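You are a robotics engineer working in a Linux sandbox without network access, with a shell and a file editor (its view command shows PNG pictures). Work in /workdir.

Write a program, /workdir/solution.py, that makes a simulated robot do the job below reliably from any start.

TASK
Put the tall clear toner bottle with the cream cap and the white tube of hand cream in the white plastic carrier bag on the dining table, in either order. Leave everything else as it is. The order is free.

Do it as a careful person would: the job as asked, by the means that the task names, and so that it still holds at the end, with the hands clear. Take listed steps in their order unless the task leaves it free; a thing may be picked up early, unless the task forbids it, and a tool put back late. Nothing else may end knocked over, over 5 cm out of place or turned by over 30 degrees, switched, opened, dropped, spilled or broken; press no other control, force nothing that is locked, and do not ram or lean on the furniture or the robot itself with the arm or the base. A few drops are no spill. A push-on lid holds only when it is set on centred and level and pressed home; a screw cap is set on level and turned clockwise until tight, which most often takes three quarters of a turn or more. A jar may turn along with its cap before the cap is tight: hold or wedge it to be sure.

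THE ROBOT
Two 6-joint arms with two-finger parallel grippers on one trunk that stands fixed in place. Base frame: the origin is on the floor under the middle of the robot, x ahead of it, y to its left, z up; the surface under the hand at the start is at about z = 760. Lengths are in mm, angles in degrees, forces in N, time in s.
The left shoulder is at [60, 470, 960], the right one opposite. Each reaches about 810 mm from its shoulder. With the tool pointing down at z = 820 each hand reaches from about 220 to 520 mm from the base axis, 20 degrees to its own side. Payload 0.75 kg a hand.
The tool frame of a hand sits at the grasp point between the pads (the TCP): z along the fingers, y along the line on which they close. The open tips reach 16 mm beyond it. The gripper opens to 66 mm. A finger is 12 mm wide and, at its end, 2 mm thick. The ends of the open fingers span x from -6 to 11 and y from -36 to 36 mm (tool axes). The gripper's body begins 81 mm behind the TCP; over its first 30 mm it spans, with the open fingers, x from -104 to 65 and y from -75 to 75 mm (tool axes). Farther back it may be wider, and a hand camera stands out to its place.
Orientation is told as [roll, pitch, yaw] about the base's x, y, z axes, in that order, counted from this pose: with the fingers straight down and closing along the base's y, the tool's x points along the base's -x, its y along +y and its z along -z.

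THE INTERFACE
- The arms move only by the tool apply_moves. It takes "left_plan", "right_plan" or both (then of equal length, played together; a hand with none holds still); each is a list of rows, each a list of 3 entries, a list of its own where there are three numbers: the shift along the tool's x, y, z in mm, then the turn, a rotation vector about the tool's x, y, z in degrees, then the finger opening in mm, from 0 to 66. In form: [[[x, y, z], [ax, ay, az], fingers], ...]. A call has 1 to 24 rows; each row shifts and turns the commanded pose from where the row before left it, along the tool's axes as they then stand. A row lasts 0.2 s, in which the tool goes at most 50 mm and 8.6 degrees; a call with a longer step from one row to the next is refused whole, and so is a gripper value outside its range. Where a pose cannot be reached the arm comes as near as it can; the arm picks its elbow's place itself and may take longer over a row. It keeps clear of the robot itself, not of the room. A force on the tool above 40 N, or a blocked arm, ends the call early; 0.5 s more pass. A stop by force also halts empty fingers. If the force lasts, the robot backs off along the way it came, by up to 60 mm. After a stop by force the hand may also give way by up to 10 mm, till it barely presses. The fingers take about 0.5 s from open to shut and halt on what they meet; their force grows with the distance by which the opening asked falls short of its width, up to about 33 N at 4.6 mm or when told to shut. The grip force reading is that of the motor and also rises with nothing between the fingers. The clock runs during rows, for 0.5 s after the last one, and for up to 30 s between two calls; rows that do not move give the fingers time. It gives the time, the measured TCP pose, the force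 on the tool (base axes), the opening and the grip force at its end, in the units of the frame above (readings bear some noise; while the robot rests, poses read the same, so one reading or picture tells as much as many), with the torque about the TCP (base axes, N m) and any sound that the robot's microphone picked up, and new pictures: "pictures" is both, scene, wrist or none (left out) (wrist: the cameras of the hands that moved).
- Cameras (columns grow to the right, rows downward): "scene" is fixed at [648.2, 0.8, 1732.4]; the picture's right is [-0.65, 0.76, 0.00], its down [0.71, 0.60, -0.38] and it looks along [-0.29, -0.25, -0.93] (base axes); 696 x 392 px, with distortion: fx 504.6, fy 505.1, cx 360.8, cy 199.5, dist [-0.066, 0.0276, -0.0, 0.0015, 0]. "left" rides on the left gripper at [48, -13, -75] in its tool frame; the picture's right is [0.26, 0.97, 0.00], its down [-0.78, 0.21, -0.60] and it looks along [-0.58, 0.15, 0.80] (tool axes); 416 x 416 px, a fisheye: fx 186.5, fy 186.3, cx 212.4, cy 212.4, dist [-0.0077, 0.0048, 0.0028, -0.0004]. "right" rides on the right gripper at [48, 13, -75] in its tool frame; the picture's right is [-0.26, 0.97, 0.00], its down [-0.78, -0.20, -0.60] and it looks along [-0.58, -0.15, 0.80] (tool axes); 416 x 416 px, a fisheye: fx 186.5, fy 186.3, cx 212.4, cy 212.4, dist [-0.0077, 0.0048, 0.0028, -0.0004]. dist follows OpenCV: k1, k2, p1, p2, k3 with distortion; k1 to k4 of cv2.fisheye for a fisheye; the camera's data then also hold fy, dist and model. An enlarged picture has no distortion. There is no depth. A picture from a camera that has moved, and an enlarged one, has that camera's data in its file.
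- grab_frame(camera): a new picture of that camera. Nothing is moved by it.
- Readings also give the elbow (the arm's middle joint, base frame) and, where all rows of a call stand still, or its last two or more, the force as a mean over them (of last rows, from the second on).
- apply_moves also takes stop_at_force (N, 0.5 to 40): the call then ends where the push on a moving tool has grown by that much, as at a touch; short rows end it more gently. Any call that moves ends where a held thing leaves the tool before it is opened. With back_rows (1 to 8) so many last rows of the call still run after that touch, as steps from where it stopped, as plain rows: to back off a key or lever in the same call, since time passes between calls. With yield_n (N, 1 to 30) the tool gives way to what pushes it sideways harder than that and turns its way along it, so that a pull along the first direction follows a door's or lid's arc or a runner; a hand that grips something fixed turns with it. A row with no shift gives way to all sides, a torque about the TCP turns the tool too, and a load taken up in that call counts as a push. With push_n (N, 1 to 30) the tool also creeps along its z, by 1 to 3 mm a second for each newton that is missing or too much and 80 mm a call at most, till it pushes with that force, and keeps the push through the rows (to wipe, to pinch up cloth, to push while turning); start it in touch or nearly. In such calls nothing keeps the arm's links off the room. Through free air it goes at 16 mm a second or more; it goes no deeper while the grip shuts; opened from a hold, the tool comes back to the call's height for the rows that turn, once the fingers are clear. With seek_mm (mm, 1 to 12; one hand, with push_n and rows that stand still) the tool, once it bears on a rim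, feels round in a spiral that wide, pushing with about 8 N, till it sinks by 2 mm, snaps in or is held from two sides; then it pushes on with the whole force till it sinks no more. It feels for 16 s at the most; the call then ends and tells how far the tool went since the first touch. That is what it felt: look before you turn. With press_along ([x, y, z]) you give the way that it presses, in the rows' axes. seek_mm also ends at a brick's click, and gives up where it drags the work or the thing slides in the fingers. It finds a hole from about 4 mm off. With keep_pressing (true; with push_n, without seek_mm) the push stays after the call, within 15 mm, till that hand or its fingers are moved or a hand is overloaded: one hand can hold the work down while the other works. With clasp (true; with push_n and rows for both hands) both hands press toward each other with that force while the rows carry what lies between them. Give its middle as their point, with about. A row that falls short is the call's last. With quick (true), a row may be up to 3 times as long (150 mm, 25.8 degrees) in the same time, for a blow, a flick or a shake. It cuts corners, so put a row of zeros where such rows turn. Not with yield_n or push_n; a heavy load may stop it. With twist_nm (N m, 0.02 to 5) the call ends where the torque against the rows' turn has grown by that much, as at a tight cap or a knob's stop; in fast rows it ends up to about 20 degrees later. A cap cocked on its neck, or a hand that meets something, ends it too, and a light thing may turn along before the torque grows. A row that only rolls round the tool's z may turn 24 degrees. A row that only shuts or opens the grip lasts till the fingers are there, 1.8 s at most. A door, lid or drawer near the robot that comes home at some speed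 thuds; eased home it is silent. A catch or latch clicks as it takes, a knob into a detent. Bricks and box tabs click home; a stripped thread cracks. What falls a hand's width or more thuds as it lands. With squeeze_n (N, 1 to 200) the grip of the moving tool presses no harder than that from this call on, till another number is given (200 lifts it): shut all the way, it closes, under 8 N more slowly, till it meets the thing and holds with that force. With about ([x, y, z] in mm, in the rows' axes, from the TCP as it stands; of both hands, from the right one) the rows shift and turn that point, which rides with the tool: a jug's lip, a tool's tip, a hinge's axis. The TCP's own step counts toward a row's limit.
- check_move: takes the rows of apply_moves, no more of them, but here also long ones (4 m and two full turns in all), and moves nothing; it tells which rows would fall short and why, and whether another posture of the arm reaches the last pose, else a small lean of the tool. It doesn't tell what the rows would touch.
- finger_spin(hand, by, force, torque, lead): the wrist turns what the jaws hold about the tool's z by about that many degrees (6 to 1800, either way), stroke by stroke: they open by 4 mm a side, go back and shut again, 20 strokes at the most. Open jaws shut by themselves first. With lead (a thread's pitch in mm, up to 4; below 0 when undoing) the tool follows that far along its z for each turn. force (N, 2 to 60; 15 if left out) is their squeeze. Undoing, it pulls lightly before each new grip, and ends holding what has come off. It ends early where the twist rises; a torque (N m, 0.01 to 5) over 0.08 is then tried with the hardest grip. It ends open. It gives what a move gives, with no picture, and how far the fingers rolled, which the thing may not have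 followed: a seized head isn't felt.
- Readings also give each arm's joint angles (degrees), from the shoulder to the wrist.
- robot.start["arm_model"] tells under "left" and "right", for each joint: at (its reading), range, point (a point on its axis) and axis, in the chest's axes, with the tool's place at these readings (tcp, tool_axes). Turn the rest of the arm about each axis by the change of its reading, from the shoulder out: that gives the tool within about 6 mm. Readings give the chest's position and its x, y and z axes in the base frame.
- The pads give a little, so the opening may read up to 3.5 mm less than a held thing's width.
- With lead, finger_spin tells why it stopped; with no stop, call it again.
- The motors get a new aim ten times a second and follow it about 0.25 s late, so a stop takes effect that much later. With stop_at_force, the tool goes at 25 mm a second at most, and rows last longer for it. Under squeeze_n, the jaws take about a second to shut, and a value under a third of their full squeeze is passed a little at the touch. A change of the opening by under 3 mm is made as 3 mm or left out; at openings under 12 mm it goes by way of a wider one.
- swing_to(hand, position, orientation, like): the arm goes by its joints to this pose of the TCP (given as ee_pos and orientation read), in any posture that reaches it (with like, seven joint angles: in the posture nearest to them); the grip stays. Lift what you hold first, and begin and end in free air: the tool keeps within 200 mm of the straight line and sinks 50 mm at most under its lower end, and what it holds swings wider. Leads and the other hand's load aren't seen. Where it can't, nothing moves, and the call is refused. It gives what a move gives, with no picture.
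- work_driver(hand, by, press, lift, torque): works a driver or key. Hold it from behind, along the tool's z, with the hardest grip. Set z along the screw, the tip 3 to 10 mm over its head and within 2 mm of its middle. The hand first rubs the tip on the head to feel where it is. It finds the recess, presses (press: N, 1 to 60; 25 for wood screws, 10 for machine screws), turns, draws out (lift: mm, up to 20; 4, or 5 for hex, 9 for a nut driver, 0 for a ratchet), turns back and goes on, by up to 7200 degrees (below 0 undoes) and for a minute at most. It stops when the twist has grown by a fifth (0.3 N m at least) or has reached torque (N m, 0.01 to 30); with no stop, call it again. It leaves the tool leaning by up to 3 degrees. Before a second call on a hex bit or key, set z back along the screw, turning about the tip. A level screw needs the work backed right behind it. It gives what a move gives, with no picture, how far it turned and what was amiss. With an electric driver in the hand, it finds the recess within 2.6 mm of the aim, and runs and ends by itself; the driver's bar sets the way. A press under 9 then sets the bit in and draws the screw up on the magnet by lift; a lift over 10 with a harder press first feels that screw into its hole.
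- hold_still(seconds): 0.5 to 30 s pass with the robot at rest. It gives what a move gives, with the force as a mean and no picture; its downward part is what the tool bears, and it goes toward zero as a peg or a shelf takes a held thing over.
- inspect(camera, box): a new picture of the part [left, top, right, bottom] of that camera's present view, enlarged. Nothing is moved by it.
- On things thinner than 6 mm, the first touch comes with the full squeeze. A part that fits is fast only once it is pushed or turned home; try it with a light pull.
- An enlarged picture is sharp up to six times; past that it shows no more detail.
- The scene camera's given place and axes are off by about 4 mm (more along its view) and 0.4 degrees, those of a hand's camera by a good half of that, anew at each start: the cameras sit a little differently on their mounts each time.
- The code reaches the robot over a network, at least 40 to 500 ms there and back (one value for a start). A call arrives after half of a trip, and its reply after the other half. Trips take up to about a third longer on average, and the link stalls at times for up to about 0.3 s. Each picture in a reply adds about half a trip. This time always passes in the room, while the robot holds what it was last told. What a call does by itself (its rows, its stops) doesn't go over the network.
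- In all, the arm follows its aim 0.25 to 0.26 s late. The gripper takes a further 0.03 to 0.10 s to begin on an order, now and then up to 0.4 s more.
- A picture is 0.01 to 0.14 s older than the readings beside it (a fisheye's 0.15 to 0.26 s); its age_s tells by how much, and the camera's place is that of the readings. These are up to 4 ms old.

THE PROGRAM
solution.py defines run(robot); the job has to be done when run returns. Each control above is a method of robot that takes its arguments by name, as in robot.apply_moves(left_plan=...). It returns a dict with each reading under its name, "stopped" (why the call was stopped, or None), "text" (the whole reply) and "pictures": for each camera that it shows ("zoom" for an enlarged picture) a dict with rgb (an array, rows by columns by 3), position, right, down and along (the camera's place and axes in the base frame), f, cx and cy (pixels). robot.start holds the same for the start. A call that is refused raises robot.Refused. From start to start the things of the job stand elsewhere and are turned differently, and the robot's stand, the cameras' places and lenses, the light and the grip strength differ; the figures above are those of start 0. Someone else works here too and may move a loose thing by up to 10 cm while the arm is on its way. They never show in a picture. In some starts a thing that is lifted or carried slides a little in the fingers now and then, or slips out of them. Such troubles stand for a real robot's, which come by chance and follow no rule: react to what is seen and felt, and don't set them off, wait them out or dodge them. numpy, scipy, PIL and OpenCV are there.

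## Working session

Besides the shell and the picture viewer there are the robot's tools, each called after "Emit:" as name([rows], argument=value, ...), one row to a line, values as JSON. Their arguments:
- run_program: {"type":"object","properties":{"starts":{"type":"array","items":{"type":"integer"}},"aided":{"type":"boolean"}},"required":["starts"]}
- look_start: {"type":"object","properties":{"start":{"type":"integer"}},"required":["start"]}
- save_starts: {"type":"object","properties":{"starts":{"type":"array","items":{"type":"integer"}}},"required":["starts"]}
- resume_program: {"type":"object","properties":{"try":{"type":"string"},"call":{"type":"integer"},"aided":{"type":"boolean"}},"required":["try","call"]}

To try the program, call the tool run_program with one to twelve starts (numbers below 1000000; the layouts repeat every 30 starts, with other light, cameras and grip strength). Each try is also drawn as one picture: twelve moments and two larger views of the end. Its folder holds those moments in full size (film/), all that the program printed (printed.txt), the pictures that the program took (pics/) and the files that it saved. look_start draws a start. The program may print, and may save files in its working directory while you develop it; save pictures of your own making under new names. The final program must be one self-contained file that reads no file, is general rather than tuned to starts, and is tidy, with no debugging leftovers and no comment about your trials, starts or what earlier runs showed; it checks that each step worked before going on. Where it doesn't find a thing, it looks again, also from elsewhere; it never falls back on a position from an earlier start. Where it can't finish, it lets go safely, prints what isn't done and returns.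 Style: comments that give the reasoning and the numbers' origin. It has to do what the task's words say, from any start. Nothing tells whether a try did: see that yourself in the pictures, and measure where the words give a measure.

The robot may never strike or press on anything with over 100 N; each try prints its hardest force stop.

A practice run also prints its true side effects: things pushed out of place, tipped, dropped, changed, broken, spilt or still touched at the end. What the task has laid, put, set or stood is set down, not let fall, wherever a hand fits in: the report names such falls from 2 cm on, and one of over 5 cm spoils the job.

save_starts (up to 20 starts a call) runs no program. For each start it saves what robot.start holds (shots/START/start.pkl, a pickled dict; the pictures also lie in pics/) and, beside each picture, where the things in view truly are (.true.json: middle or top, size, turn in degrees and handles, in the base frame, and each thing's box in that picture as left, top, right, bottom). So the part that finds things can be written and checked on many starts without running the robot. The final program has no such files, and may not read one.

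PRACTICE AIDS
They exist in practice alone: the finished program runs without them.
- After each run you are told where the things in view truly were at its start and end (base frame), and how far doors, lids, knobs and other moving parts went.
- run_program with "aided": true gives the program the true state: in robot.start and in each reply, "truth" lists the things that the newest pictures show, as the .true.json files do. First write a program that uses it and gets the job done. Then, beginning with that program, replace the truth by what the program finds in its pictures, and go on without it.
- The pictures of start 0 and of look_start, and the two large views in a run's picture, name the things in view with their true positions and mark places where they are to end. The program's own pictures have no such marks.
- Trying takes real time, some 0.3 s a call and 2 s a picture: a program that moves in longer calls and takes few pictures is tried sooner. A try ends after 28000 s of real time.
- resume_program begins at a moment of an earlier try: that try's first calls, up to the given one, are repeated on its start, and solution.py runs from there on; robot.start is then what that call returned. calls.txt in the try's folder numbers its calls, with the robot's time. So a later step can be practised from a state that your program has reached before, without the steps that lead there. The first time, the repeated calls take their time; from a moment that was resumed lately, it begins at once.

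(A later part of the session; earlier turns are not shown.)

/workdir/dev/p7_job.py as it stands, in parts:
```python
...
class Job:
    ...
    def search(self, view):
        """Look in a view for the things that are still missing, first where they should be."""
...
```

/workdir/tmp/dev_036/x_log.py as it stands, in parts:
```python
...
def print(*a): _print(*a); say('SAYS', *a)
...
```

```bash
cd /workdir; n=$(grep -n "INJECTED move bag" runs/041_start725/log.txt | cut -d: -f1); sed -n "$((n-3)),\$p" runs/041_start725/log.txt | grep -v "search/find\|travel\|approach\|calibrat" | cut -c1-190 | head -120
```

```text
     fit pick/check_gr han 0.34 moved [-15 0 -5] s 79 off [2 0 -3] ang 32 err [2 0 -22]
     fit pick/check_gr han 0.27 moved [-33 0 -9] s 81 off [1 0 -2] ang 32 err [3 2 -23]
     fit pick/check_gr han 0.10 moved [-1 4 -4] s 134 off [1 -1 -2] ang 17 err [-4 -2 -75]
INJECTED move bag [-59 -38 0]
#185 t358 lay_in_b/carry_to r11 w31.2 [511 -5 897] d[-53 97 -11] F11 han[515 -5 908]t32
#186 t362 lay_in_b/carry_to r11 w31.2 [534 -169 950] d[-18 163 -23] F9 han[541 -171 961]t54
#187 t365 lay_in_b/carry_to r11 w31.2 [501 -304 1002] d[34 131 -27] F9 han[506 -308 1014]t52
#188 t367 lay_in_b/carry_to r3 w31.2 [506 -303 936] d[-5 -4 65] F6 han[511 -307 948]t52
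     fit carry_to/check_gr han 0.54 moved [-2 -2 3] s 55 off [0 -3 -1] ang 16 err [-7 -9 -3]
     fit carry_to/check_gr han 0.48 moved [-21 -1 -3] s 55 off [0 -3 -1] ang 16 err [-6 -9 -3]
     fit carry_to/check_gr han 0.35 moved [-20 -1 -10] s 73 off [2 -2 -6] ang 22 err [-8 10 -8]
     fit carry_to/check_gr han 0.21 moved [-9 1 -10] s 104 off [3 -3 -8] ang 17 err [-11 37 -23]
     fit carry_to/check_gr han 0.20 moved [-4 2 -11] s 130 off [2 -3 -6] ang 13 err [-13 59 -34]
     fit carry_to/check_gr han 0.54 moved [-2 -1 3] s 55 off [0 -3 -1] ang 16 err [-6 -9 -3]
     fit carry_to/check_gr han 0.46 moved [-21 -1 -4] s 55 off [0 -3 -1] ang 16 err [-6 -9 -2]
     fit carry_to/check_gr han 0.34 moved [-20 -1 -9] s 73 off [2 -2 -6] ang 22 err [-8 10 -9]
     fit carry_to/check_gr han 0.22 moved [-10 0 -9] s 104 off [3 -2 -8] ang 18 err [-11 36 -23]
     fit carry_to/check_gr han 0.22 moved [-4 2 -10] s 129 off [1 -2 -6] ang 13 err [-12 58 -35]
     fit lay_in_b/confirm_ car 0.01 moved [-1 4 0] err [-70 -34 0]
     fit lay_in_b/confirm_ car 0.58 moved [60 38 0] err [-9 0 0]
SAYS Interrupted, because the carrier bag has been moved.
     fit recover/check_gr han 0.53 moved [-1 -1 1] s 55 off [0 -4 0] ang 16 err [-7 -9 -3]
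     fit recover/check_gr han 0.47 moved [-20 -1 -5] s 55 off [0 -4 0] ang 16 err [-7 -9 -3]
     fit recover/check_gr han 0.33 moved [-20 0 -8] s 74 off [1 -3 -3] ang 20 err [-8 9 -10]
     fit recover/check_gr han 0.20 moved [-9 1 -7] s 105 off [1 -4 -3] ang 14 err [-11 36 -25]
     fit recover/check_gr han 0.21 moved [-4 2 -9] s 130 off [1 -3 -4] ang 12 err [-13 58 -34]
     fit recover/check_gr han 0.54 moved [-1 0 2] s 55 off [0 -4 1] ang 15 err [-6 -10 -3]
     fit recover/check_gr han 0.48 moved [-20 -1 -4] s 55 off [0 -3 1] ang 16 err [-6 -9 -3]
     fit recover/check_gr han 0.34 moved [-20 0 -8] s 74 off [1 -3 -3] ang 20 err [-8 9 -10]
     fit recover/check_gr han 0.22 moved [-9 0 -4] s 106 off [1 -4 -2] ang 15 err [-11 35 -27]
     fit recover/check_gr han 0.21 moved [-5 2 -8] s 129 off [1 -3 -2] ang 12 err [-13 57 -35]
#192 t376 stand/carry_to r11 w31.2 [513 -177 928] d[-7 -127 2] F22 han[519 -180 938]t53
#193 t382 stand/carry_to r20 w29.0 [442 -34 1018] d[68 -140 -74] F6 han[436 -39 1026]t9
     fit carry_to/check_gr han 0.57 moved [7 2 -9] s 59 off [3 -2 -8] ang 22 err [1 -2 4]
     fit carry_to/check_gr han 0.53 moved [-13 2 -14] s 59 off [3 -2 -7] ang 22 err [1 -2 4]
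     fit carry_to/check_gr han 0.27 moved [-13 0 -9] s 81 off [2 -3 -5] ang 21 err [6 1 -17]
     fit carry_to/check_gr han 0.17 moved [-28 0 1] s 90 off [-2 -3 6] ang 25 err [15 11 -25]
     fit carry_to/check_gr han 0.12 moved [-3 3 -11] s 130 off [2 -4 -8] ang 15 err [1 -1 -66]
     fit carry_to/check_gr han 0.58 moved [7 2 -9] s 59 off [3 -2 -8] ang 22 err [1 -2 4]
     fit carry_to/check_gr han 0.53 moved [-13 1 -14] s 59 off [3 -2 -7] ang 21 err [1 -2 4]
     fit carry_to/check_gr han 0.28 moved [-13 0 -9] s 81 off [2 -3 -5] ang 22 err [6 0 -17]
     fit carry_to/check_gr han 0.16 moved [-28 0 1] s 90 off [-2 -3 5] ang 25 err [14 11 -25]
     fit carry_to/check_gr han 0.11 moved [-8 3 -12] s 125 off [1 -4 -2] ang 9 err [1 -1 -61]
#195 t386 stand/carry_to r5 w29.0 [444 -30 885] d[-2 -2 124] F6 han[439 -35 894]t2
     fit carry_to/check_gr han 0.58 moved [-1 0 0] s 58 off [3 -1 -8] ang 21 err [0 -2 3]
     fit carry_to/check_gr han 0.55 moved [-19 0 -7] s 58 off [3 -1 -8] ang 21 err [0 -2 3]
     fit carry_to/check_gr han 0.29 moved [-17 1 -6] s 80 off [3 0 -7] ang 25 err [0 -1 -19]
     fit carry_to/check_gr han 0.21 moved [-33 1 -3] s 87 off [1 -1 -1] ang 30 err [6 5 -26]
     fit carry_to/check_gr han 0.15 moved [-3 0 -5] s 134 off [4 -4 -10] ang 20 err [-2 -6 -73]
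     fit carry_to/check_gr han 0.59 moved [-1 0 0] s 58 off [3 -1 -8] ang 21 err [0 -2 3]
     fit carry_to/check_gr han 0.55 moved [-19 0 -7] s 58 off [3 -1 -8] ang 21 err [0 -2 3]
     fit carry_to/check_gr han 0.30 moved [-18 1 -5] s 80 off [3 0 -7] ang 24 err [1 -1 -19]
     fit carry_to/check_gr han 0.21 moved [-33 1 -3] s 88 off [1 -1 -1] ang 30 err [7 5 -26]
     fit carry_to/check_gr han 0.16 moved [0 1 -8] s 137 off [3 -4 -9] ang 17 err [-5 -7 -74]
#197 t390 stand/set_down r2 w29.0 [444 -31 873] d[0 -1 6] F7 han[439 -36 882]t2
#198 t392 stand/set_down r4 w29.0 [443 -36 835] d[1 1 32] F10 han[438 -40 844]t2
#199 t393 set_down/lower_an r1 w29.0 [443 -36 831] d[1 0 1] F11 han[439 -41 840]t2
#200 t394 set_down/lower_an r1 w29.0 [443 -37 825] d[2 1 2] F13 han[438 -42 834]t2
#201 t396 set_down/lower_an r1 w29.0 [444 -36 822] d[1 0 1] F15 han[439 -41 831]t2
#202 t397 set_down/lower_an r1 w29.0 [445 -35 821] d[0 -1 -4] F15 han[440 -39 830]t1
#203 t400 lower_an/let_go r3 w66.0 [445 -35 821] d[0 -2 -9] F0 han[441 -39 830]t0
#204 t401 let_go/withdraw r4 w66.0 [414 -68 814] d[30 32 -2] F17
#205 t403 let_go/withdraw r2 w66.0 [417 -66 837] d[-1 -2 -9] F17
#206 t405 let_go/withdraw r4 w66.0 [390 -96 855] d[28 31 -4] F17
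SURVEY [('han', '[-198 193 70]'), ('ton', '[-29 43 25]')] bag [634 -238 760] yaw -2 todo ['han']
PICK right hand cream tube [441 -39 760] standing angle 70 h 57 across 89 q [48 41 109 0 -40 0] cost 0.00
     cal right [-0.4  0.1 -0.2 -1.1 -0.4 -1.2] [-7.   1.9 -0.5]
     cal right [-0.3  0.2 -0.2 -1.1 -0.6 -1.3] [-7.7  0.9 -0.7]
#228 t451 bag_it/pick r3 w27.2 [453 -27 814] d[0 0 -4] F13
#229 t452 pick/withdraw r3 w27.2 [450 -30 833] d[3 2 -22] F19 han[439 -41 849]t1
#230 t454 pick/withdraw r2 w27.2 [452 -27 852] d[1 -1 -1] F16 han[441 -39 868]t0
     fit pick/check_gr han 0.55 moved [-1 -1 -15] s 51 off [5 -1 -17] ang 17 err [1 -1 3]
     fit pick/check_gr han 0.45 moved [-20 -1 -22] s 51 off [5 -1 -17] ang 17 err [1 -1 3]
     fit pick/check_gr han 0.22 moved [-15 -3 -10] s 78 off [3 -3 -7] ang 23 err [9 5 -25]
     fit pick/check_gr han 0.10 moved [-11 0 -27] s 99 off [5 -1 -21] ang 14 err [-6 -6 -43]
     fit pick/check_gr han 0.13 moved [1 5 -26] s 133 off [2 -1 -15] ang 7 err [-11 -6 -75]
     fit pick/check_gr han 0.55 moved [-1 -1 -15] s 51 off [5 -1 -17] ang 17 err [1 -1 3]
     fit pick/check_gr han 0.44 moved [-20 -1 -21] s 51 off [5 -1 -17] ang 17 err [2 -1 3]
     fit pick/check_gr han 0.22 moved [-15 -3 -10] s 78 off [3 -3 -7] ang 23 err [9 5 -25]
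     fit pick/check_gr han 0.11 moved [-11 0 -28] s 99 off [5 -1 -21] ang 13 err [-5 -7 -43]
     fit pick/check_gr han 0.12 moved [0 4 -25] s 133 off [2 -1 -14] ang 8 err [-10 -5 -74]
#232 t460 lay_in_b/carry_to r13 w23.6 [504 -71 946] d[-47 43 -73] F18 han[487 -82 966]t28
     fit carry_to/check_gr han 0.53 moved [4 -2 -3] s 60 off [6 -3 -21] ang 16 err [7 -2 -3]
     fit carry_to/check_gr han 0.51 moved [-15 -2 -9] s 60 off [6 -3 -21] ang 17 err [7 -2 -3]
     fit carry_to/check_gr han 0.41 moved [-14 -1 -11] s 79 off [8 -2 -23] ang 20 err [-6 -1 -19]
     fit carry_to/check_gr han 0.31 moved [-32 -2 -14] s 81 off [7 -3 -20] ang 18 err [-4 0 -22]
     fit carry_to/check_gr han 0.18 moved [-15 2 -15] s 119 off [6 -2 -23] ang 13 err [-29 4 -48]
     fit carry_to/check_gr han 0.56 moved [4 -4 -4] s 59 off [7 -5 -22] ang 17 err [7 -4 -3]
     fit carry_to/check_gr han 0.51 moved [-15 -3 -8] s 60 off [6 -4 -21] ang 16 err [8 -3 -4]
     fit carry_to/check_gr han 0.42 moved [-14 -2 -12] s 78 off [9 -3 -23] ang 20 err [-6 -1 -18]
     fit carry_to/check_gr han 0.32 moved [-32 -2 -15] s 81 off [7 -3 -21] ang 19 err [-5 0 -21]
     fit carry_to/check_gr han 0.16 moved [-15 1 -15] s 120 off [6 -3 -23] ang 13 err [-29 3 -49]
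#234 t466 lay_in_b/carry_to r11 w23.6 [563 -179 913] d[-55 106 31] F23 han[552 -175 942]t50
#235 t469 lay_in_b/carry_to r8 w21.4 [571 -276 918] d[-7 94 -7] F14 han[570 -256 949]t50
     fit carry_to/check_gr han 0.44 moved [-16 0 -8] s 44 off [5 -4 -28] ang 10 err [-4 -29 6]
     fit carry_to/check_gr han 0.36 moved [-14 -4 -4] s 66 off [6 -8 -22] ang 13 err [-10 -12 -10]
     fit carry_to/check_gr han 0.27 moved [-16 -2 -8] s 84 off [5 -6 -24] ang 10 err [-11 3 -17]
     fit carry_to/check_gr han 0.22 moved [-22 -1 -12] s 98 off [5 -5 -25] ang 10 err [-12 16 -22]
     fit carry_to/check_gr han 0.18 moved [-18 2 -16] s 122 off [4 -4 -25] ang 8 err [-13 37 -32]
     fit carry_to/check_gr han 0.46 moved [-16 0 -8] s 45 off [5 -4 -28] ang 10 err [-3 -29 5]
     fit carry_to/check_gr han 0.35 moved [-13 -5 -1] s 69 off [4 -9 -19] ang 9 err [-10 -13 -14]
     fit carry_to/check_gr han 0.28 moved [-17 -2 -7] s 85 off [4 -6 -23] ang 8 err [-11 3 -18]
     fit carry_to/check_gr han 0.24 moved [-12 1 -12] s 107 off [5 -4 -27] ang 10 err [-12 25 -25]
     fit carry_to/check_gr han 0.20 moved [-18 3 -21] s 119 off [7 -1 -33] ang 12 err [-12 39 -27]
#237 t473 lay_in_b/carry_to r1 w21.4 [571 -277 917] d[0 -4 -1] F6 han[570 -257 949]t50
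     fit carry_to/check_gr han 0.45 moved [-16 -1 -8] s 45 off [5 -4 -28] ang 10 err [-4 -30 5]
     fit carry_to/check_gr han 0.38 moved [-13 -4 -4] s 67 off [6 -8 -23] ang 13 err [-10 -13 -11]
     fit carry_to/check_gr han 0.28 moved [-16 -2 -9] s 84 off [5 -6 -25] ang 11 err [-10 2 -16]
     fit carry_to/check_gr han 0.23 moved [-21 -1 -12] s 98 off [5 -5 -25] ang 10 err [-11 15 -23]
     fit carry_to/check_gr han 0.18 moved [-9 -1 -9] s 130 off [5 -7 -22] ang 10 err [-16 41 -41]
     fit carry_to/check_gr han 0.46 moved [-16 0 -8] s 45 off [5 -4 -28] ang 10 err [-3 -30 5]
     fit carry_to/check_gr han 0.36 moved [-13 -4 -4] s 67 off [5 -8 -22] ang 13 err [-10 -13 -11]
     fit carry_to/check_gr han 0.28 moved [-16 -2 -7] s 85 off [4 -6 -23] ang 10 err [-10 2 -18]
     fit carry_to/check_gr han 0.23 moved [-13 1 -14] s 105 off [7 -3 -29] ang 13 err [-11 23 -24]
     fit carry_to/check_gr han 0.19 moved [-15 1 -13] s 125 off [3 -5 -22] ang 7 err [-13 38 -35]
     fit lay_in_b/confirm_ car 0.53 moved [2 1 0] err [-8 1 0]
     fit lay_in_b/confirm_ car 0.56 moved [3 1 0] err [-8 1 0]
#240 t480 bag_it/lay_in_b r7 w21.4 [571 -273 827] d[0 -7 89] F6 han[570 -253 858]t49
#241 t481 bag_it/lay_in_b r1 w21.4 [569 -271 818] d[0 -4 2] F16 han[567 -250 850]t49
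#242 t483 bag_it/lay_in_b r3 w21.4 [564 -242 806] d[4 -30 10] F9 han[563 -227 839]t59 pla[644 -237 799]
```

```bash
cd /workdir; python3 - <<'E'
import glob,re,numpy as np
R=[];O=[];D=[]
for f in sorted(glob.glob('/workdir/runs/0[2-4]*/log.txt')):
    if f[14:17]<'026': continue
    L=open(f).read().splitlines(); i=0; grp=[]
    while i<len(L)-1:
        l=L[i]
        if 'check_gr' in l and 'fit' in l: grp.append(l)
        elif grp:
            b=max(grp,key=lambda l:float(l.split()[3])); grp=[]
            if float(b.split()[3])>.2: D.append((b.split()[2],int(re.search(r'off \[\S+ \S+ (\S+)\]',b)[1]),f[14:26]))
        if '/confirm_' in l and '/confirm_' in L[i+1]:
            m=np.array(re.search(r'moved \[(.*?)\]',L[i+1])[1].split(),float)
            (R if ' car ' in l else O).append((float(l.split()[3]),float(L[i+1].split()[3]),np.linalg.norm(m),f[14:26],l.split()[1],l.split()[2])); i+=1
        i+=1
B=[r for r in R if r[4].startswith('lay')]
print(len(B),'pre-lay; stayed pct',np.percentile([r[0] for r in B],[0,2,5,10,25,50,90]))
for r in sorted(B)[:22]: print('  %.2f %.2f %3.0f %s'%r[:4])
print('far:'); 
for r in R:
    if r[2]>12 and r[0]>.15: print('  %.2f %.2f %3.0f %s %s'%r[:5])
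print('others', len(O))
for r in O:
    if r[2]>10 and r[1]-r[0]>.08: print('  %.2f %.2f %3.0f %s %s %s'%r)
for k in ('ton','han'):
    d=[x for x in D if x[0]==k]; print(k,len(d),np.percentile([x[1] for x in d],[0,1,3,10,50,90]),[x[1:] for x in d if x[1]<-14])
E
```

```text
192 pre-lay; stayed pct [0.01   0.0964 0.3155 0.4    0.46   0.53   0.69  ]
  0.01 0.58  71 041_start725
  0.07 0.35  77 041_start727
  0.07 0.71  52 041_start721
  0.08 0.47  57 041_start723
  0.10 0.63  75 041_start726
  0.12 0.52  46 041_start728
  0.13 0.25  31 028_start335
  0.27 0.37  25 036_start664
  0.30 0.32   8 029_start512
  0.31 0.30   2 028_start335
  0.32 0.32   1 027_start300
  0.35 0.35   1 029_start519
  0.36 0.36   0 040_start713
  0.36 0.38   1 040_start712
  0.37 0.38   1 027_start304
  0.38 0.39   1 030_start530
  0.38 0.41   1 029_start519
  0.39 0.39   2 027_start307
  0.39 0.41   5 037_start704
  0.40 0.40   0 030_start524
  0.40 0.41   1 027_start309
  0.40 0.51  19 030_start533
far:
  0.44 0.48  13 029_start514 lay_in_b/confirm_
  0.40 0.51  19 030_start533 lay_in_b/confirm_
  0.27 0.37  25 036_start664 lay_in_b/confirm_
others 817
  0.16 0.37 114 028_start335 calibrat/confirm_ ton
  0.25 0.88  15 028_start335 calibrat/confirm_ han
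  0.11 0.24  31 030_start531 approach/confirm_ han
  0.07 0.35  78 030_start531 calibrat/confirm_ han
  0.12 0.32  47 030_start531 calibrat/confirm_ han
  0.04 0.89  32 036_start660 calibrat/confirm_ han
  0.45 0.86  28 036_start677 calibrat/confirm_ han
  0.06 0.71  26 036_start680 calibrat/confirm_ ton
  0.59 0.76  13 036_start680 approach/confirm_ han
  0.12 0.83  52 041_start721 calibrat/confirm_ ton
  0.11 0.76  50 041_start721 calibrat/confirm_ han
  0.09 0.32  56 041_start722 calibrat/confirm_ ton
  -0.02 0.82  88 041_start722 calibrat/confirm_ han
  0.05 0.87  84 041_start723 calibrat/confirm_ ton
  0.11 0.68  71 041_start723 calibrat/confirm_ han
  0.10 0.88  58 041_start724 calibrat/confirm_ ton
  0.09 0.85  51 041_start724 calibrat/confirm_ han
  0.02 0.89  69 041_start725 calibrat/confirm_ ton
  0.01 0.84  41 041_start725 calibrat/confirm_ han
  0.04 0.31  53 041_start726 calibrat/confirm_ ton
  0.14 0.88  56 041_start726 calibrat/confirm_ han
  0.04 0.74  73 041_start727 calibrat/confirm_ ton
  0.01 0.90  84 041_start727 calibrat/confirm_ han
  0.10 0.86  98 041_start728 calibrat/confirm_ ton
  0.11 0.87  42 041_start728 calibrat/confirm_ han
ton 278 [-23. -10.  -8.  -6.  -2.   1.] [(-23, '041_start722')]
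han 377 [-28.   -19.48 -16.   -10.    -5.     1.  ] [(-18, '027_start301'), (-16, '027_start301'), (-19, '028_start330'), (-19, '028_start330'), (-17, '028_start339'), (-21, '028_start339'), (-16, '028_start340'), (-17, '028_start340'), (-17, '028_start340'), (-15, '037_start701'), (-16, '040_start718'), (-16, '040_start718'), (-17, '041_start725'), (-22, '041_start725'), (-28, '041_start725'), (-28, '041_start725')]
```

```bash
cd /workdir && ls dev tmp | head -100 && wc -l dev/p*.py && cat dev/mk.sh && cat dev/p7_job.py
```

```text
dev:
core0.py
mk.sh
p1_geometry.py
p2_shapes.py
p3_see.py
p4_arm.py
p5_plan.py
p6_bag.py
p7_job.py
x_blind.py
x_collect.py
x_drop.py
x_drop2.py
x_exp.py
x_log.py
x_move.py
x_stop.py
x_swing.py

tmp:
V.pkl
a.png
b.png
bag.png
bag1.py
bag2.py
bagC.npy
bagC2.npy
bottle.png
c1.py
c2.py
cg.pkl
cg.py
d1.pkl
d1.py
d2.py
d3.py
d4.py
d5.pkl
d5.py
d6.pkl
d6.py
d7.py
d8.py
dev_029
dev_030
dev_036
dev_before_turn
drag.py
drag2.py
e1.py
e2.py
e3.py
e4.py
e5.py
e6.py
e7.py
e_710.py
e_711.py
e_astray.py
e_floor.py
e_search.py
e_tidy.py
e_view.py
ed.py
ends.png
ends.py
f1.py
f2.py
g1.py
g10.py
g10a.out
g10b.out
g2.py
g3.py
g4.out
g4.py
g5.py
g6.py
g7.py
g8.py
g9.py
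g9a.out
g9b.out
g9c.out
g9d.out
inb.pkl
inhand.pkl
int.pkl
kin0.py
lg.sh
lib.py
lq.sh
m1.py
mont.py
mouth.png
ov.py
ov0.png
ov1.png
   96 dev/p1_geometry.py
  157 dev/p2_shapes.py
  214 dev/p3_see.py
  219 dev/p4_arm.py
  162 dev/p5_plan.py
   36 dev/p6_bag.py
  499 dev/p7_job.py
 1383 total
#!/bin/bash
cd /workdir/dev; cat p[1-7]_*.py $1 > ../solution.py; python3 -m py_compile ../solution.py


# -------------------------------------------------------------------------------- the job

# Agreement that counts as seeing a thing.  Another thing's outline reaches about half of the
# full agreement and mere clutter a third; close to a given pose, clutter stays under a fifth.
SURE, FAIR, LIKELY, FAINT = 0.55, 0.4, 0.2, 0.12
# Merit (agreement plus up to 0.2 for colour) at which a search ends at once, and the least that
# counts: a fair outline of the right colour, or a better one whose colour is washed out.
CERTAIN, PLAUSIBLE = 0.85, 0.6
# Where the hands look for what the scene camera misses: the table before either shoulder.
LOOKOUTS = [("right", [560, -250, TABLE_Z]), ("right", [420, -50, TABLE_Z]), ("left", [420, 200, TABLE_Z])]
# Where the things' places aren't known yet, a hand stays above the taller of them.
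OVER_ALL = TABLE_Z + BOTTLE.length


def best_above(least, results):
    """The pose of the best (score, pose) if its score is over least, or else None."""
    return max([(least, None), *results], key=first)[1]


class Job:
    """What is known about the table, and the steps that change it."""

    def __init__(self, robot):
        self.robot = robot
        self.left, self.right = Arm(robot, "left"), Arm(robot, "right")
        self.scene = self.table = self.first_table = None
        self.places, self.last_seen = {}, {}
        self.to_do = list(THINGS)
        # The arm at work, the thing in its fingers, and that thing's pose in tool axes.
        self.arm = self.load = self.held = None
        # That pose and the opening as they were when the fingers shut.
        self.first_held = self.first_width = None
        # The poses, last first, by which that arm's hand gets out from among the things.
        self.way_out = []
        self.failed_grips, self.slips, self.detours, self.vain_searches = [], 0, 0, 0

    def places_but(self, *shapes):
        return {other: pose for other, pose in self.places.items() if other not in shapes}

    def is_anything_lost(self):
        return any(shape not in self.places and shape is not self.load for shape in (BAG, *self.to_do))

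    def is_over_bag(self, point):
        return BAG.gaps(carry(inverse(self.places[BAG]), [point]) * [1, 1, 0])[0] < 0

    def is_in_bag(self, shape):
        laid = shape not in self.to_do
        if shape not in self.places:
            # What was slid under the rim and shows nowhere else is hidden by the film.
            return laid
        x, y, _ = carry(inverse(self.places[BAG]), middle(shape, self.places[shape]))
        outside = max(MOUTH_X[0] - x, x - MOUTH_X[1], abs(y) - MOUTH_Y)
        # A laid thing may reach well under the rim.  Of things that fell, the tube can drop into
        # the mouth, but the bottle would only lie across it.
        return outside < 45 if laid else shape is TUBE and outside < 0

    # ----- finding things

    def find_bag(self, shape, view):
        def refined(guess, bonus=0.0):
            score, pose = fit(view, shape, guess, [12, 12, 0, 0, 0, 4], draws=3000)
            return score + bonus, pose

        # The bag's middle is at least 130 mm from its edge, and may be seen askew.
        table = Table(view)
        spots = table.cells[table.within(200, table.bare) & ~table.within(70, table.bare)]
        results = [refined(guess) for guess in candidates(view, shape, shape.standing(), spots, 4, 3)]
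        if shape in self.last_seen:
            # A load changes the outline a little, which must not make the bag seem turned.
            results.append(refined(self.last_seen[shape], bonus=0.1))
        return best_above(FAIR, results)

    def guesses(self, shape, view):
        """The likeliest poses of a thing on the table: where it was, then upright, then fallen."""
        table, origin = Table(view), self.last_seen.get(shape)
        mask = table.suspect
        for other, pose in self.places.items():
            gaps = other.gaps(carry(inverse(pose), table.cells.reshape(-1, 3))).reshape(mask.shape)
            mask = mask & (gaps > (0 if other is BAG else 25))
        if shape in self.to_do:
            if origin is not None and is_standing(origin):
                yield frame([*origin[:2, 3], TABLE_Z], Z, origin[:3, 0])
            yield from candidates(view, shape, shape.standing(), table.cells[mask], 2.5, 10)
        if origin is not None:
            # What has fallen lies where it was, or where the table has changed.
            away = np.linalg.norm((table.cells - origin[:3, 3])[..., :2], axis=2)
            mask = mask & (self.table.covered_since(self.first_table) | (away < 25))
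        # Lying postures are 8 degrees apart, which takes more slack at the thing's ends.
        yield from candidates(view, shape, shape.lying(), table.cells[mask], 4, 5)

    def find_on_table(self, shape, view):
        results = []
        for guess in self.guesses(shape, view):
            close, yaw = view.enlarged(shape, guess, 35), spin(shape, guess, 10)
            score, pose = fit(close, shape, guess, [6, 6, 0, 0, 0, yaw], draws=3000)
            if view is not self.scene:
                # A hand's tilt is misread by some degrees; allowing for that flatters clutter too.
                score = fit(close, shape, pose, [6, 6, 6, 2.5, 2.5, yaw], draws=3000)[0] - 0.25
            if not is_standing(pose) and shape not in self.last_seen:
                # With the whole table to choose from, some long edge always fits a lying thing.
                score -= 0.2
            results.append((score + close.colour_merit(shape, pose), pose))
            if is_standing(pose) and results[-1][0] > CERTAIN:
                break
        return best_above(PLAUSIBLE, results)

    def find_on_bag(self, shape, view):
        if view is not self.scene or BAG not in self.places:
            return None
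        bag = self.places[BAG]
        close = view.enlarged(BAG, bag, 10).creams()
        spots = self.table.cells.reshape(-1, 3)
        spots = spots[BAG.gaps(carry(inverse(bag), spots)) < 0]
        fits = [fit(close, shape, guess, [6, 6, 4, 0, 0, 8], draws=2000)
                for guess in candidates(close, shape, shape.lying(), spots, 3, 4)]
        return best_above(PLAUSIBLE, [(score + close.colour_merit(shape, pose), pose) for score, pose in fits
                                      if clearance(middle(shape, pose)[None], self.places_but(BAG)) > 0])

    def search(self, view):
        """Look in a view for the things that are still missing, first where they should be."""
        laid = [shape for shape in THINGS if shape not in self.to_do]
        for find, shapes in ((self.find_bag, [BAG]), (self.find_on_table, self.to_do),
                             (self.find_on_bag, laid), (self.find_on_table, laid),
                             (self.find_on_bag, self.to_do)):
            for shape in shapes:
                pose = None if shape in self.places else find(shape, view)
                if pose is not None:
                    self.places[shape] = pose

    def survey(self):
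        """Get the arms out of the way, find everything afresh, and judge what is left to do."""
        for arm in (self.left, self.right):
            self.park(arm)
        self.scene = View(self.robot, "scene", 0.7)
        self.table = Table(self.scene)
        self.first_table = self.first_table or self.table
        self.last_seen.update(self.places)
        self.places = {}
        self.search(self.scene)
        for side, spot in LOOKOUTS:
            if self.is_anything_lost():
                arm = getattr(self, side)
                self.travel(arm, viewpoint(arm, np.array(spot), (10, 20, 30, 40)))
                self.search(arm.look(arm.pose))
                self.park(arm)
        self.vain_searches += 1
        if BAG not in self.places:
            raise Interrupted("the bag is not to be seen")
        self.to_do = [shape for shape in THINGS if not self.is_in_bag(shape)]
        if self.to_do and not self.places.keys() & self.to_do:
            raise Interrupted(f"the {self.to_do[0].name} is not to be seen")
        self.vain_searches = 0

    # ----- keeping an eye on them

    def confirm_place(self, shape):
        """Whether the scene camera sees a thing where it was; the arm may be hiding it."""
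        known = self.places[shape]
        close = self.scene.enlarged(shape, known, 110)
        # The soft bag matches less well, and a load in it shifts its outline by up to 25 mm.
        least, leeway = (FAIR, 25) if shape is BAG else (SURE, 10)
        stayed = fit(close, shape, known, [3, 3, 0, 0, 0, spin(shape, known, 2)], draws=500)[0]
        # Someone may have moved it by up to 100 mm.
        score, pose = fit(close, shape, known, [45, 45, 0, 0, 0, spin(shape, known, 15)])
        if score > max(least, stayed + 0.1) and distance(pose, known) > leeway:
            self.places[shape] = pose
            raise Interrupted(f"the {shape.name} has been moved")
        return stayed > least

    def sight(self, arm, shape, pose, error, least):
        """(agreement, pose) from the hand's camera for a thing within about error mm of pose."""
        picture = arm.look(arm.pose)
        if shape is not BAG and self.is_over_bag(middle(shape, pose)):
            picture = picture.creams()
        score, seen = fit(picture, shape, pose, [error, error, error / 3, 2.5, 2.5, spin(shape, pose, 4)])
        if score < least:
            raise Interrupted(f"the {arm.side} hand does not see the {shape.name} where it was")
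        return score, seen

    def calibrate_on(self, arm, shape, error):
        """Check with both cameras that a thing is in its place, and learn the arm's errors from it."""
        known = self.places[shape]
        score, seen = self.sight(arm, shape, known, error, FAINT if self.confirm_place(shape) else LIKELY)
        in_tool = inverse(arm.pose) @ seen
        arm.calibrate(shape, seen, known)
        return score, arm.pose @ in_tool

    def take_bearings(self, arm, shape, tilts):
        """Calibrate an arm from above, where its errors can't yet knock anything over."""
        self.travel(arm, viewpoint(arm, middle(shape, self.places[shape]), tilts))
        self.calibrate_on(arm, shape, 20)

    def check_grip(self):
        """Measure how the thing sits in the fingers now, and whether it still does."""
        shape, width, picture = self.load, self.arm.width, self.arm.look(np.eye(4))
        if shape is BOTTLE:
            model, picture, guesses = HELD_BOTTLE, picture.creams(grain=4), [self.held]
        else:
            # A tube may have turned flat between the pads.
            model, guesses = shape, [self.held, frame(self.held[:3, 3], self.held[:3, 2], X)]
        before, results = grip_height(self.held), []
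        for guess, slid in product(guesses, np.arange(0, max(1, shape.length - before), 20)):
            score, held = fit(picture, model, guess @ shift(0, 0, -slid),
                              [8, 1.5, 6, 1 if shape.is_round else 8, 8, 1.5], pivot=np.zeros(3), draws=3000)
            results.append((score - 0.03 * bool(slid) - shape.misfit(grip_height(held), width) / 100, held))
        score, held = max(results, key=first)
        slid = grip_height(held) - before
        # The pads give by 3.5 mm, so fingers that read shut may still have the tube's crimp.
        by_crimp = shape is TUBE and score > FAIR and grip_height(held) < shape.length + 8
        if width < 3 and not by_crimp:
            self.load = None
            raise Interrupted(f"the {shape.name} is not in the fingers")
        # Things slide down in the fingers, never up; a match that says so by far is a false one.
        if (score > FAINT and slid > -12) or shape.misfit(before, width) > 3:
            self.held = held @ shift(0, 0, min(0, slid))
        # The bottle topples from a slant of 13 degrees, and being clear it shows its slant only to
        # 6.  The one at which the fingers shut is truer, unless the two plainly differ.
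        if shape is BOTTLE and swing(self.held, self.first_held) < 9:
            self.held = swung_back(self.held, self.first_held)

    def has_slipped(self):
        """Whether the load has moved by twice what the measurement is good for: 5 mm, 6 degrees."""
        slid = grip_height(self.held) - grip_height(self.first_held)
        # The fingers also close in on a tube that merely turns, so only the bottle's width tells.
        closed = self.first_width - self.arm.width if self.load.is_round else 0
        # What keeps slipping a little is taken as it is in the end, and not gripped for ever.
        return max(slid / 10, swing(self.held, self.first_held) / 12, closed / 2) > max(1, self.slips / 2)

    # ----- moving

    def way_to(self, arm, goal, load=(), high=False):
        return route(arm, goal, load, self.places, OVER_ALL if high or self.is_anything_lost() else TABLE_Z)

    def travel(self, arm, goal, high=False):
        """Move an empty hand, at close to a row's 50 mm; a load goes at 30 mm a row."""
        for _ in range(3):
            if arm.follow(self.way_to(arm, goal, high=high), 42):
                return
        raise Interrupted(f"the {arm.side} arm keeps falling short")

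    def carry_to(self, goal):
        """Take the load to goal(), which is asked anew whenever the grip has been measured."""
        for _ in range(6):
            load = [carry(self.held, self.load.skin())]
            arrived = self.arm.follow(self.way_to(self.arm, goal(), load), 30)
            self.check_grip()
            if arrived:
                return
        raise Interrupted(f"the {self.arm.side} arm does not get there with the {self.load.name}")

    def park(self, arm):
        """Beside its own shoulder an arm hides nothing from the scene camera."""
        goal = arm.facing(arm.shoulder + [240, 90 * np.sign(arm.shoulder[1]), 140], 0)
        if distance(arm.pose, goal) > 60:
            self.travel(arm, goal, high=True)

    def withdraw(self):
        """Get the hand out from among the things, with nothing in it but a known load."""
        if self.arm and self.arm.opening == 0 and not self.load:
            self.arm.set_fingers(FULL_OPENING)
        while self.way_out:
            self.arm.reach(self.way_out.pop(), tolerance=10, tries=2)

    def approach(self, arm, shape, grip):
        """Bring the open fingers round a thing, steering by the hand's camera; gives its pose."""
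        if arm is self.right and not arm.sightings:
            self.take_bearings(arm, BAG, (10, 20, 30, 40))
        known = self.places[shape]
        self.take_bearings(arm, shape, (50, 40, 30, 20, 10) if is_standing(known) else (10, 20, 30, 40))
        for other in self.places_but(shape, BAG).keys() & self.to_do:
            self.confirm_place(other)
        self.travel(arm, backed(known @ grip, BACK_OFF))
        score, seen = self.calibrate_on(arm, shape, 10)
        for back in (BACK_OFF - 20, 45, 0):
            # The hand's camera tells best where the thing is, the scene camera how it is turned.
            pose = shift(carry(seen, grip[:3, 3]) - carry(known, grip[:3, 3])) @ known
            if distance(pose, known) > 30:
                raise Interrupted(f"the {shape.name} has been moved")
            self.way_out = [backed(pose @ grip, BACK_OFF)]
            arm.reach(backed(pose @ grip, back))
            if back:
                # The view changes little from step to step, so half the agreement means it is gone.
                score, seen = self.sight(arm, shape, pose, 6, max(FAINT, score / 2))
        return pose

    def pick(self, arm, shape, grip):
        self.arm = arm
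        self.failed_grips.append(self.places[shape] @ grip)
        if arm.opening < FULL_OPENING:
            arm.set_fingers(FULL_OPENING)
        pose = self.approach(arm, shape, grip)
        if not is_standing(pose):
            arm.ease_off()
        arm.set_fingers(0, squeeze_n=SQUEEZE)
        # Wherever they are gripped, both things are over 20 mm thick.
        if arm.width < 15:
            raise Interrupted(f"the fingers have missed the {shape.name}")
        self.failed_grips.pop()
        self.load, self.first_width = shape, arm.width
        self.held = self.first_held = centred(inverse(arm.pose) @ pose)
        self.last_seen[shape] = self.places.pop(shape)
        self.way_out = [raised(pose @ grip, 40)]
        self.withdraw()
        self.check_grip()
        self.insist_on_grip()

    def insist_on_grip(self):
        """A thing that has slipped is gripped anew; but over the bag, into it is the shorter way."""
        if self.has_slipped() and not self.is_over_bag(self.arm.pose[:3, 3]):
            self.slips += 1
            raise Interrupted(f"the {self.load.name} has slipped in the fingers")

    def let_go(self, opening, way_out):
        self.load, self.way_out = None, way_out
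        self.arm.set_fingers(opening)
        self.withdraw()

    def free_spot(self, arm, shape, held, near, reluctance):
        """A spot, or None, where this arm can stand a thing and the right hand can get both.

        Going reluctance mm farther from near counts as much as one unit of awkwardness.
        """
        others = self.places_but(shape)
        # 70 mm of bare table keep it from the table's edge and leave room for the open fingers.
        spots = self.table.free(70)
        best = np.inf, None
        for way, spot in sorted(zip(np.linalg.norm(spots - near, axis=1) / reluctance, spots), key=first):
            if way > best[0]:
                break
            cost, tool = best_stand(arm, held, spot, others)
            if cost + way < best[0] and clearance(carry(tool @ held, shape.skin()), others) > 60:
                cost += laying_cost(self.right, shape, tool @ held, others)
                if shape is TUBE and BOTTLE in self.to_do and BOTTLE in others:
                    then = {BAG: others[BAG], TUBE: tool @ held}
                    cost += min(4, laying_cost(self.right, BOTTLE, others[BOTTLE], then))
                best = min(best, (cost + way, spot), key=first)
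        return best[1]

    def stand(self, spot):
        self.carry_to(lambda: raised(best_stand(self.arm, self.held, spot, self.places)[1], 60))
        self.set_down(spot)

    def set_down(self, spot):
        """Stand the held thing on a spot just below it, feeling for the table."""
        arm = self.arm
        tool = tool_for(self.held, spot, Z, arm.pose[:3, 2])
        for height in (55, 20):
            if height < (arm.pose @ self.held)[2, 3] - TABLE_Z or height == 20:
                # Should it hang lower than it seems, it merely meets the table sooner.
                with suppress(Interrupted):
                    arm.reach(raised(tool, height), step=10, tolerance=6, tries=3)
        self.lower_and_let_go()

    def lay_down(self, tool):
        self.carry_to(lambda: raised(tool, 50))
        self.lower_and_let_go()

    def lower_and_let_go(self):
        arm, shape = self.arm, self.load
        # A stop by force on the way down is a touch as well.
        with suppress(Interrupted):
            arm.touch_down(carry(arm.pose @ self.held, shape.skin())[:, 2].min() - TABLE_Z)
        self.places[shape] = arm.pose @ self.held
        self.let_go(FULL_OPENING, [backed(arm.pose, by) for by in (BACK_OFF, 45)])

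    def plan_laying(self):
        self.insist_on_grip()
        return laying_poses(self.arm, self.load, self.held, self.places[BAG])

    def lay_in_bag(self):
        arm, shape = self.arm, self.load
        self.carry_to(lambda: self.plan_laying()[0])
        self.confirm_place(BAG)
        *stations, last = self.plan_laying()
        for pose in stations:
            arm.reach(pose, tolerance=5, tries=3)
            self.way_out.append(pose)
        # The foot is under the rim now; the next survey judges whether it has stayed there.
        self.to_do.remove(shape)
        # If it comes to rest on film or on the other thing before it is flat, it is set down too.
        with suppress(Interrupted):
            arm.reach(last, tolerance=5, tries=2)
        # A rising arm first draws in by 6 mm, and its lower tip would drag the bag along.
        outward = unit((arm.pose[:3, 3] - arm.shoulder) * [1, 1, 0])
        # The fingers open by only 7 mm a side, so as not to push the other thing or the film.
        self.let_go(min(self.first_width + 14, FULL_OPENING),
                    [backed(arm.pose, 110), backed(arm.pose, 50), shift(7 * outward + 22 * Z) @ arm.pose])

    # ----- deciding

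    def grip_on(self, arm, shape, grips):
        pose = self.places[shape]
        best = best_grip(arm, shape, pose, self.places_but(shape), grips, self.failed_grips)
        if best[1] is None and not is_standing(pose):
            # To get what has fallen on or against the bag, the hand may brush the film.
            best = best_grip(arm, shape, pose, self.places_but(shape, BAG), grips, self.failed_grips)
        return best

    def holds_on(self, shape, grips):
        """(arm, grip) for each arm that has one of these grips on a thing, the better first."""
        options = [(*self.grip_on(arm, shape, grips), arm) for arm in (self.left, self.right)]
        return [(arm, grip) for _, grip, arm in sorted(options, key=first) if grip is not None]

    def bag_it(self, shape):
        grip = self.grip_on(self.right, shape, proper_grips(shape, self.places[shape], LAYING_ANGLE))[1]
        if grip is not None:
            self.pick(self.right, shape, grip)
            self.lay_in_bag()
        return grip is not None

    def move_along(self, shape):
        """Stand a thing where the right hand can get it, and where it is not in the way."""
        pose = self.places[shape]
        for arm, grip in self.holds_on(shape, proper_grips(shape, pose)):
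            spot = self.free_spot(arm, shape, inverse(grip), pose[:3, 3], 500)
            if spot is not None:
                self.pick(arm, shape, grip)
                self.stand(spot)
                return True
        return False

    def turn_round(self, shape):
        """Pinch a fallen thing any way at all, and lay it where the right hand can get it."""
        pose, others = self.places[shape], self.places_but(shape)
        centre = np.append(middle(shape, pose)[:2], TABLE_Z)
        if is_standing(pose):
            return False
        for arm, grip in self.holds_on(shape, shape.pinches):
            best = np.inf, None
            for spot, yaw in product(self.table.free(70), range(-180, 180, 20)):
                laid = shift(spot) @ turn(Z, yaw) @ shift(-centre) @ pose
                # A pinch holds poorly, so each half turn and each 150 mm cost a unit.
                cost = abs(yaw) / 180 + np.linalg.norm(spot - centre) / 150
                cost += handling_cost(arm, laid @ grip, others)
                if cost < best[0] and clearance(carry(laid, shape.skin()), others) > 40:
                    best = min(best, (cost + laying_cost(self.right, shape, laid, others), laid), key=first)
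            if best[1] is not None:
                self.pick(arm, shape, grip)
                self.lay_down(best[1] @ grip)
                return True
        return False

    def step(self):
        """Take the next thing to the bag, or else make that possible."""
        shapes = [shape for shape in self.to_do if shape in self.places]
        if self.bag_it(shapes[0]) or self.move_along(shapes[0]) or self.turn_round(shapes[0]):
            return
        # The other thing may be in the way.  If moving it aside twice is no help, it goes first.
        self.detours += 1
        if not any(self.detours > 2 and self.bag_it(other) or self.move_along(other) for other in shapes[1:]):
            raise Interrupted(f"no hand has a clear grip on the {shapes[0].name}")

    def recover(self):
        """After an interruption, get the hand out and stand what it holds on the table."""
        self.withdraw()
        if not self.load:
            return
        self.check_grip()
        pose, origin = self.arm.pose @ self.held, self.last_seen[self.load]
        below = np.append(pose[:2, 3], TABLE_Z)
        if np.linalg.norm((pose - origin)[:2, 3]) < 30 and is_standing(pose) == is_standing(origin):
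            # It is still over its own place, and goes back there.
            return self.set_down(below) if is_standing(pose) else self.lower_and_let_go()
        # Its hold is doubtful, so the way is kept short.
        spot = self.free_spot(self.arm, self.load, self.held, below, 60)
        return self.lower_and_let_go() if spot is None else self.stand(spot)

    def finish(self):
        """Set down whatever is still held, and get both hands clear."""
        with suppress(Interrupted):
            self.withdraw()
        with suppress(Interrupted):
            if self.load:
                self.lower_and_let_go()
        for arm in (self.left, self.right):
            with suppress(Interrupted):
                self.park(arm)


def run(robot):
    job = Job(robot)
    # Five rounds do at the worst when all goes well; the rest are for mishaps.
    for _ in range(20):
        try:
            job.recover()
            job.survey()
            if not job.to_do:
                break
            job.step()
        except Interrupted as reason:
            print(f"Interrupted, because {reason}.")
            # What four searches in a row from all cameras have not found is off the table.
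            if job.vain_searches == 4:
                break
    job.finish()
    for shape in THINGS:
        print(f"The {shape.name} is {'NOT ' if shape in job.to_do else ''}in the bag.")
```

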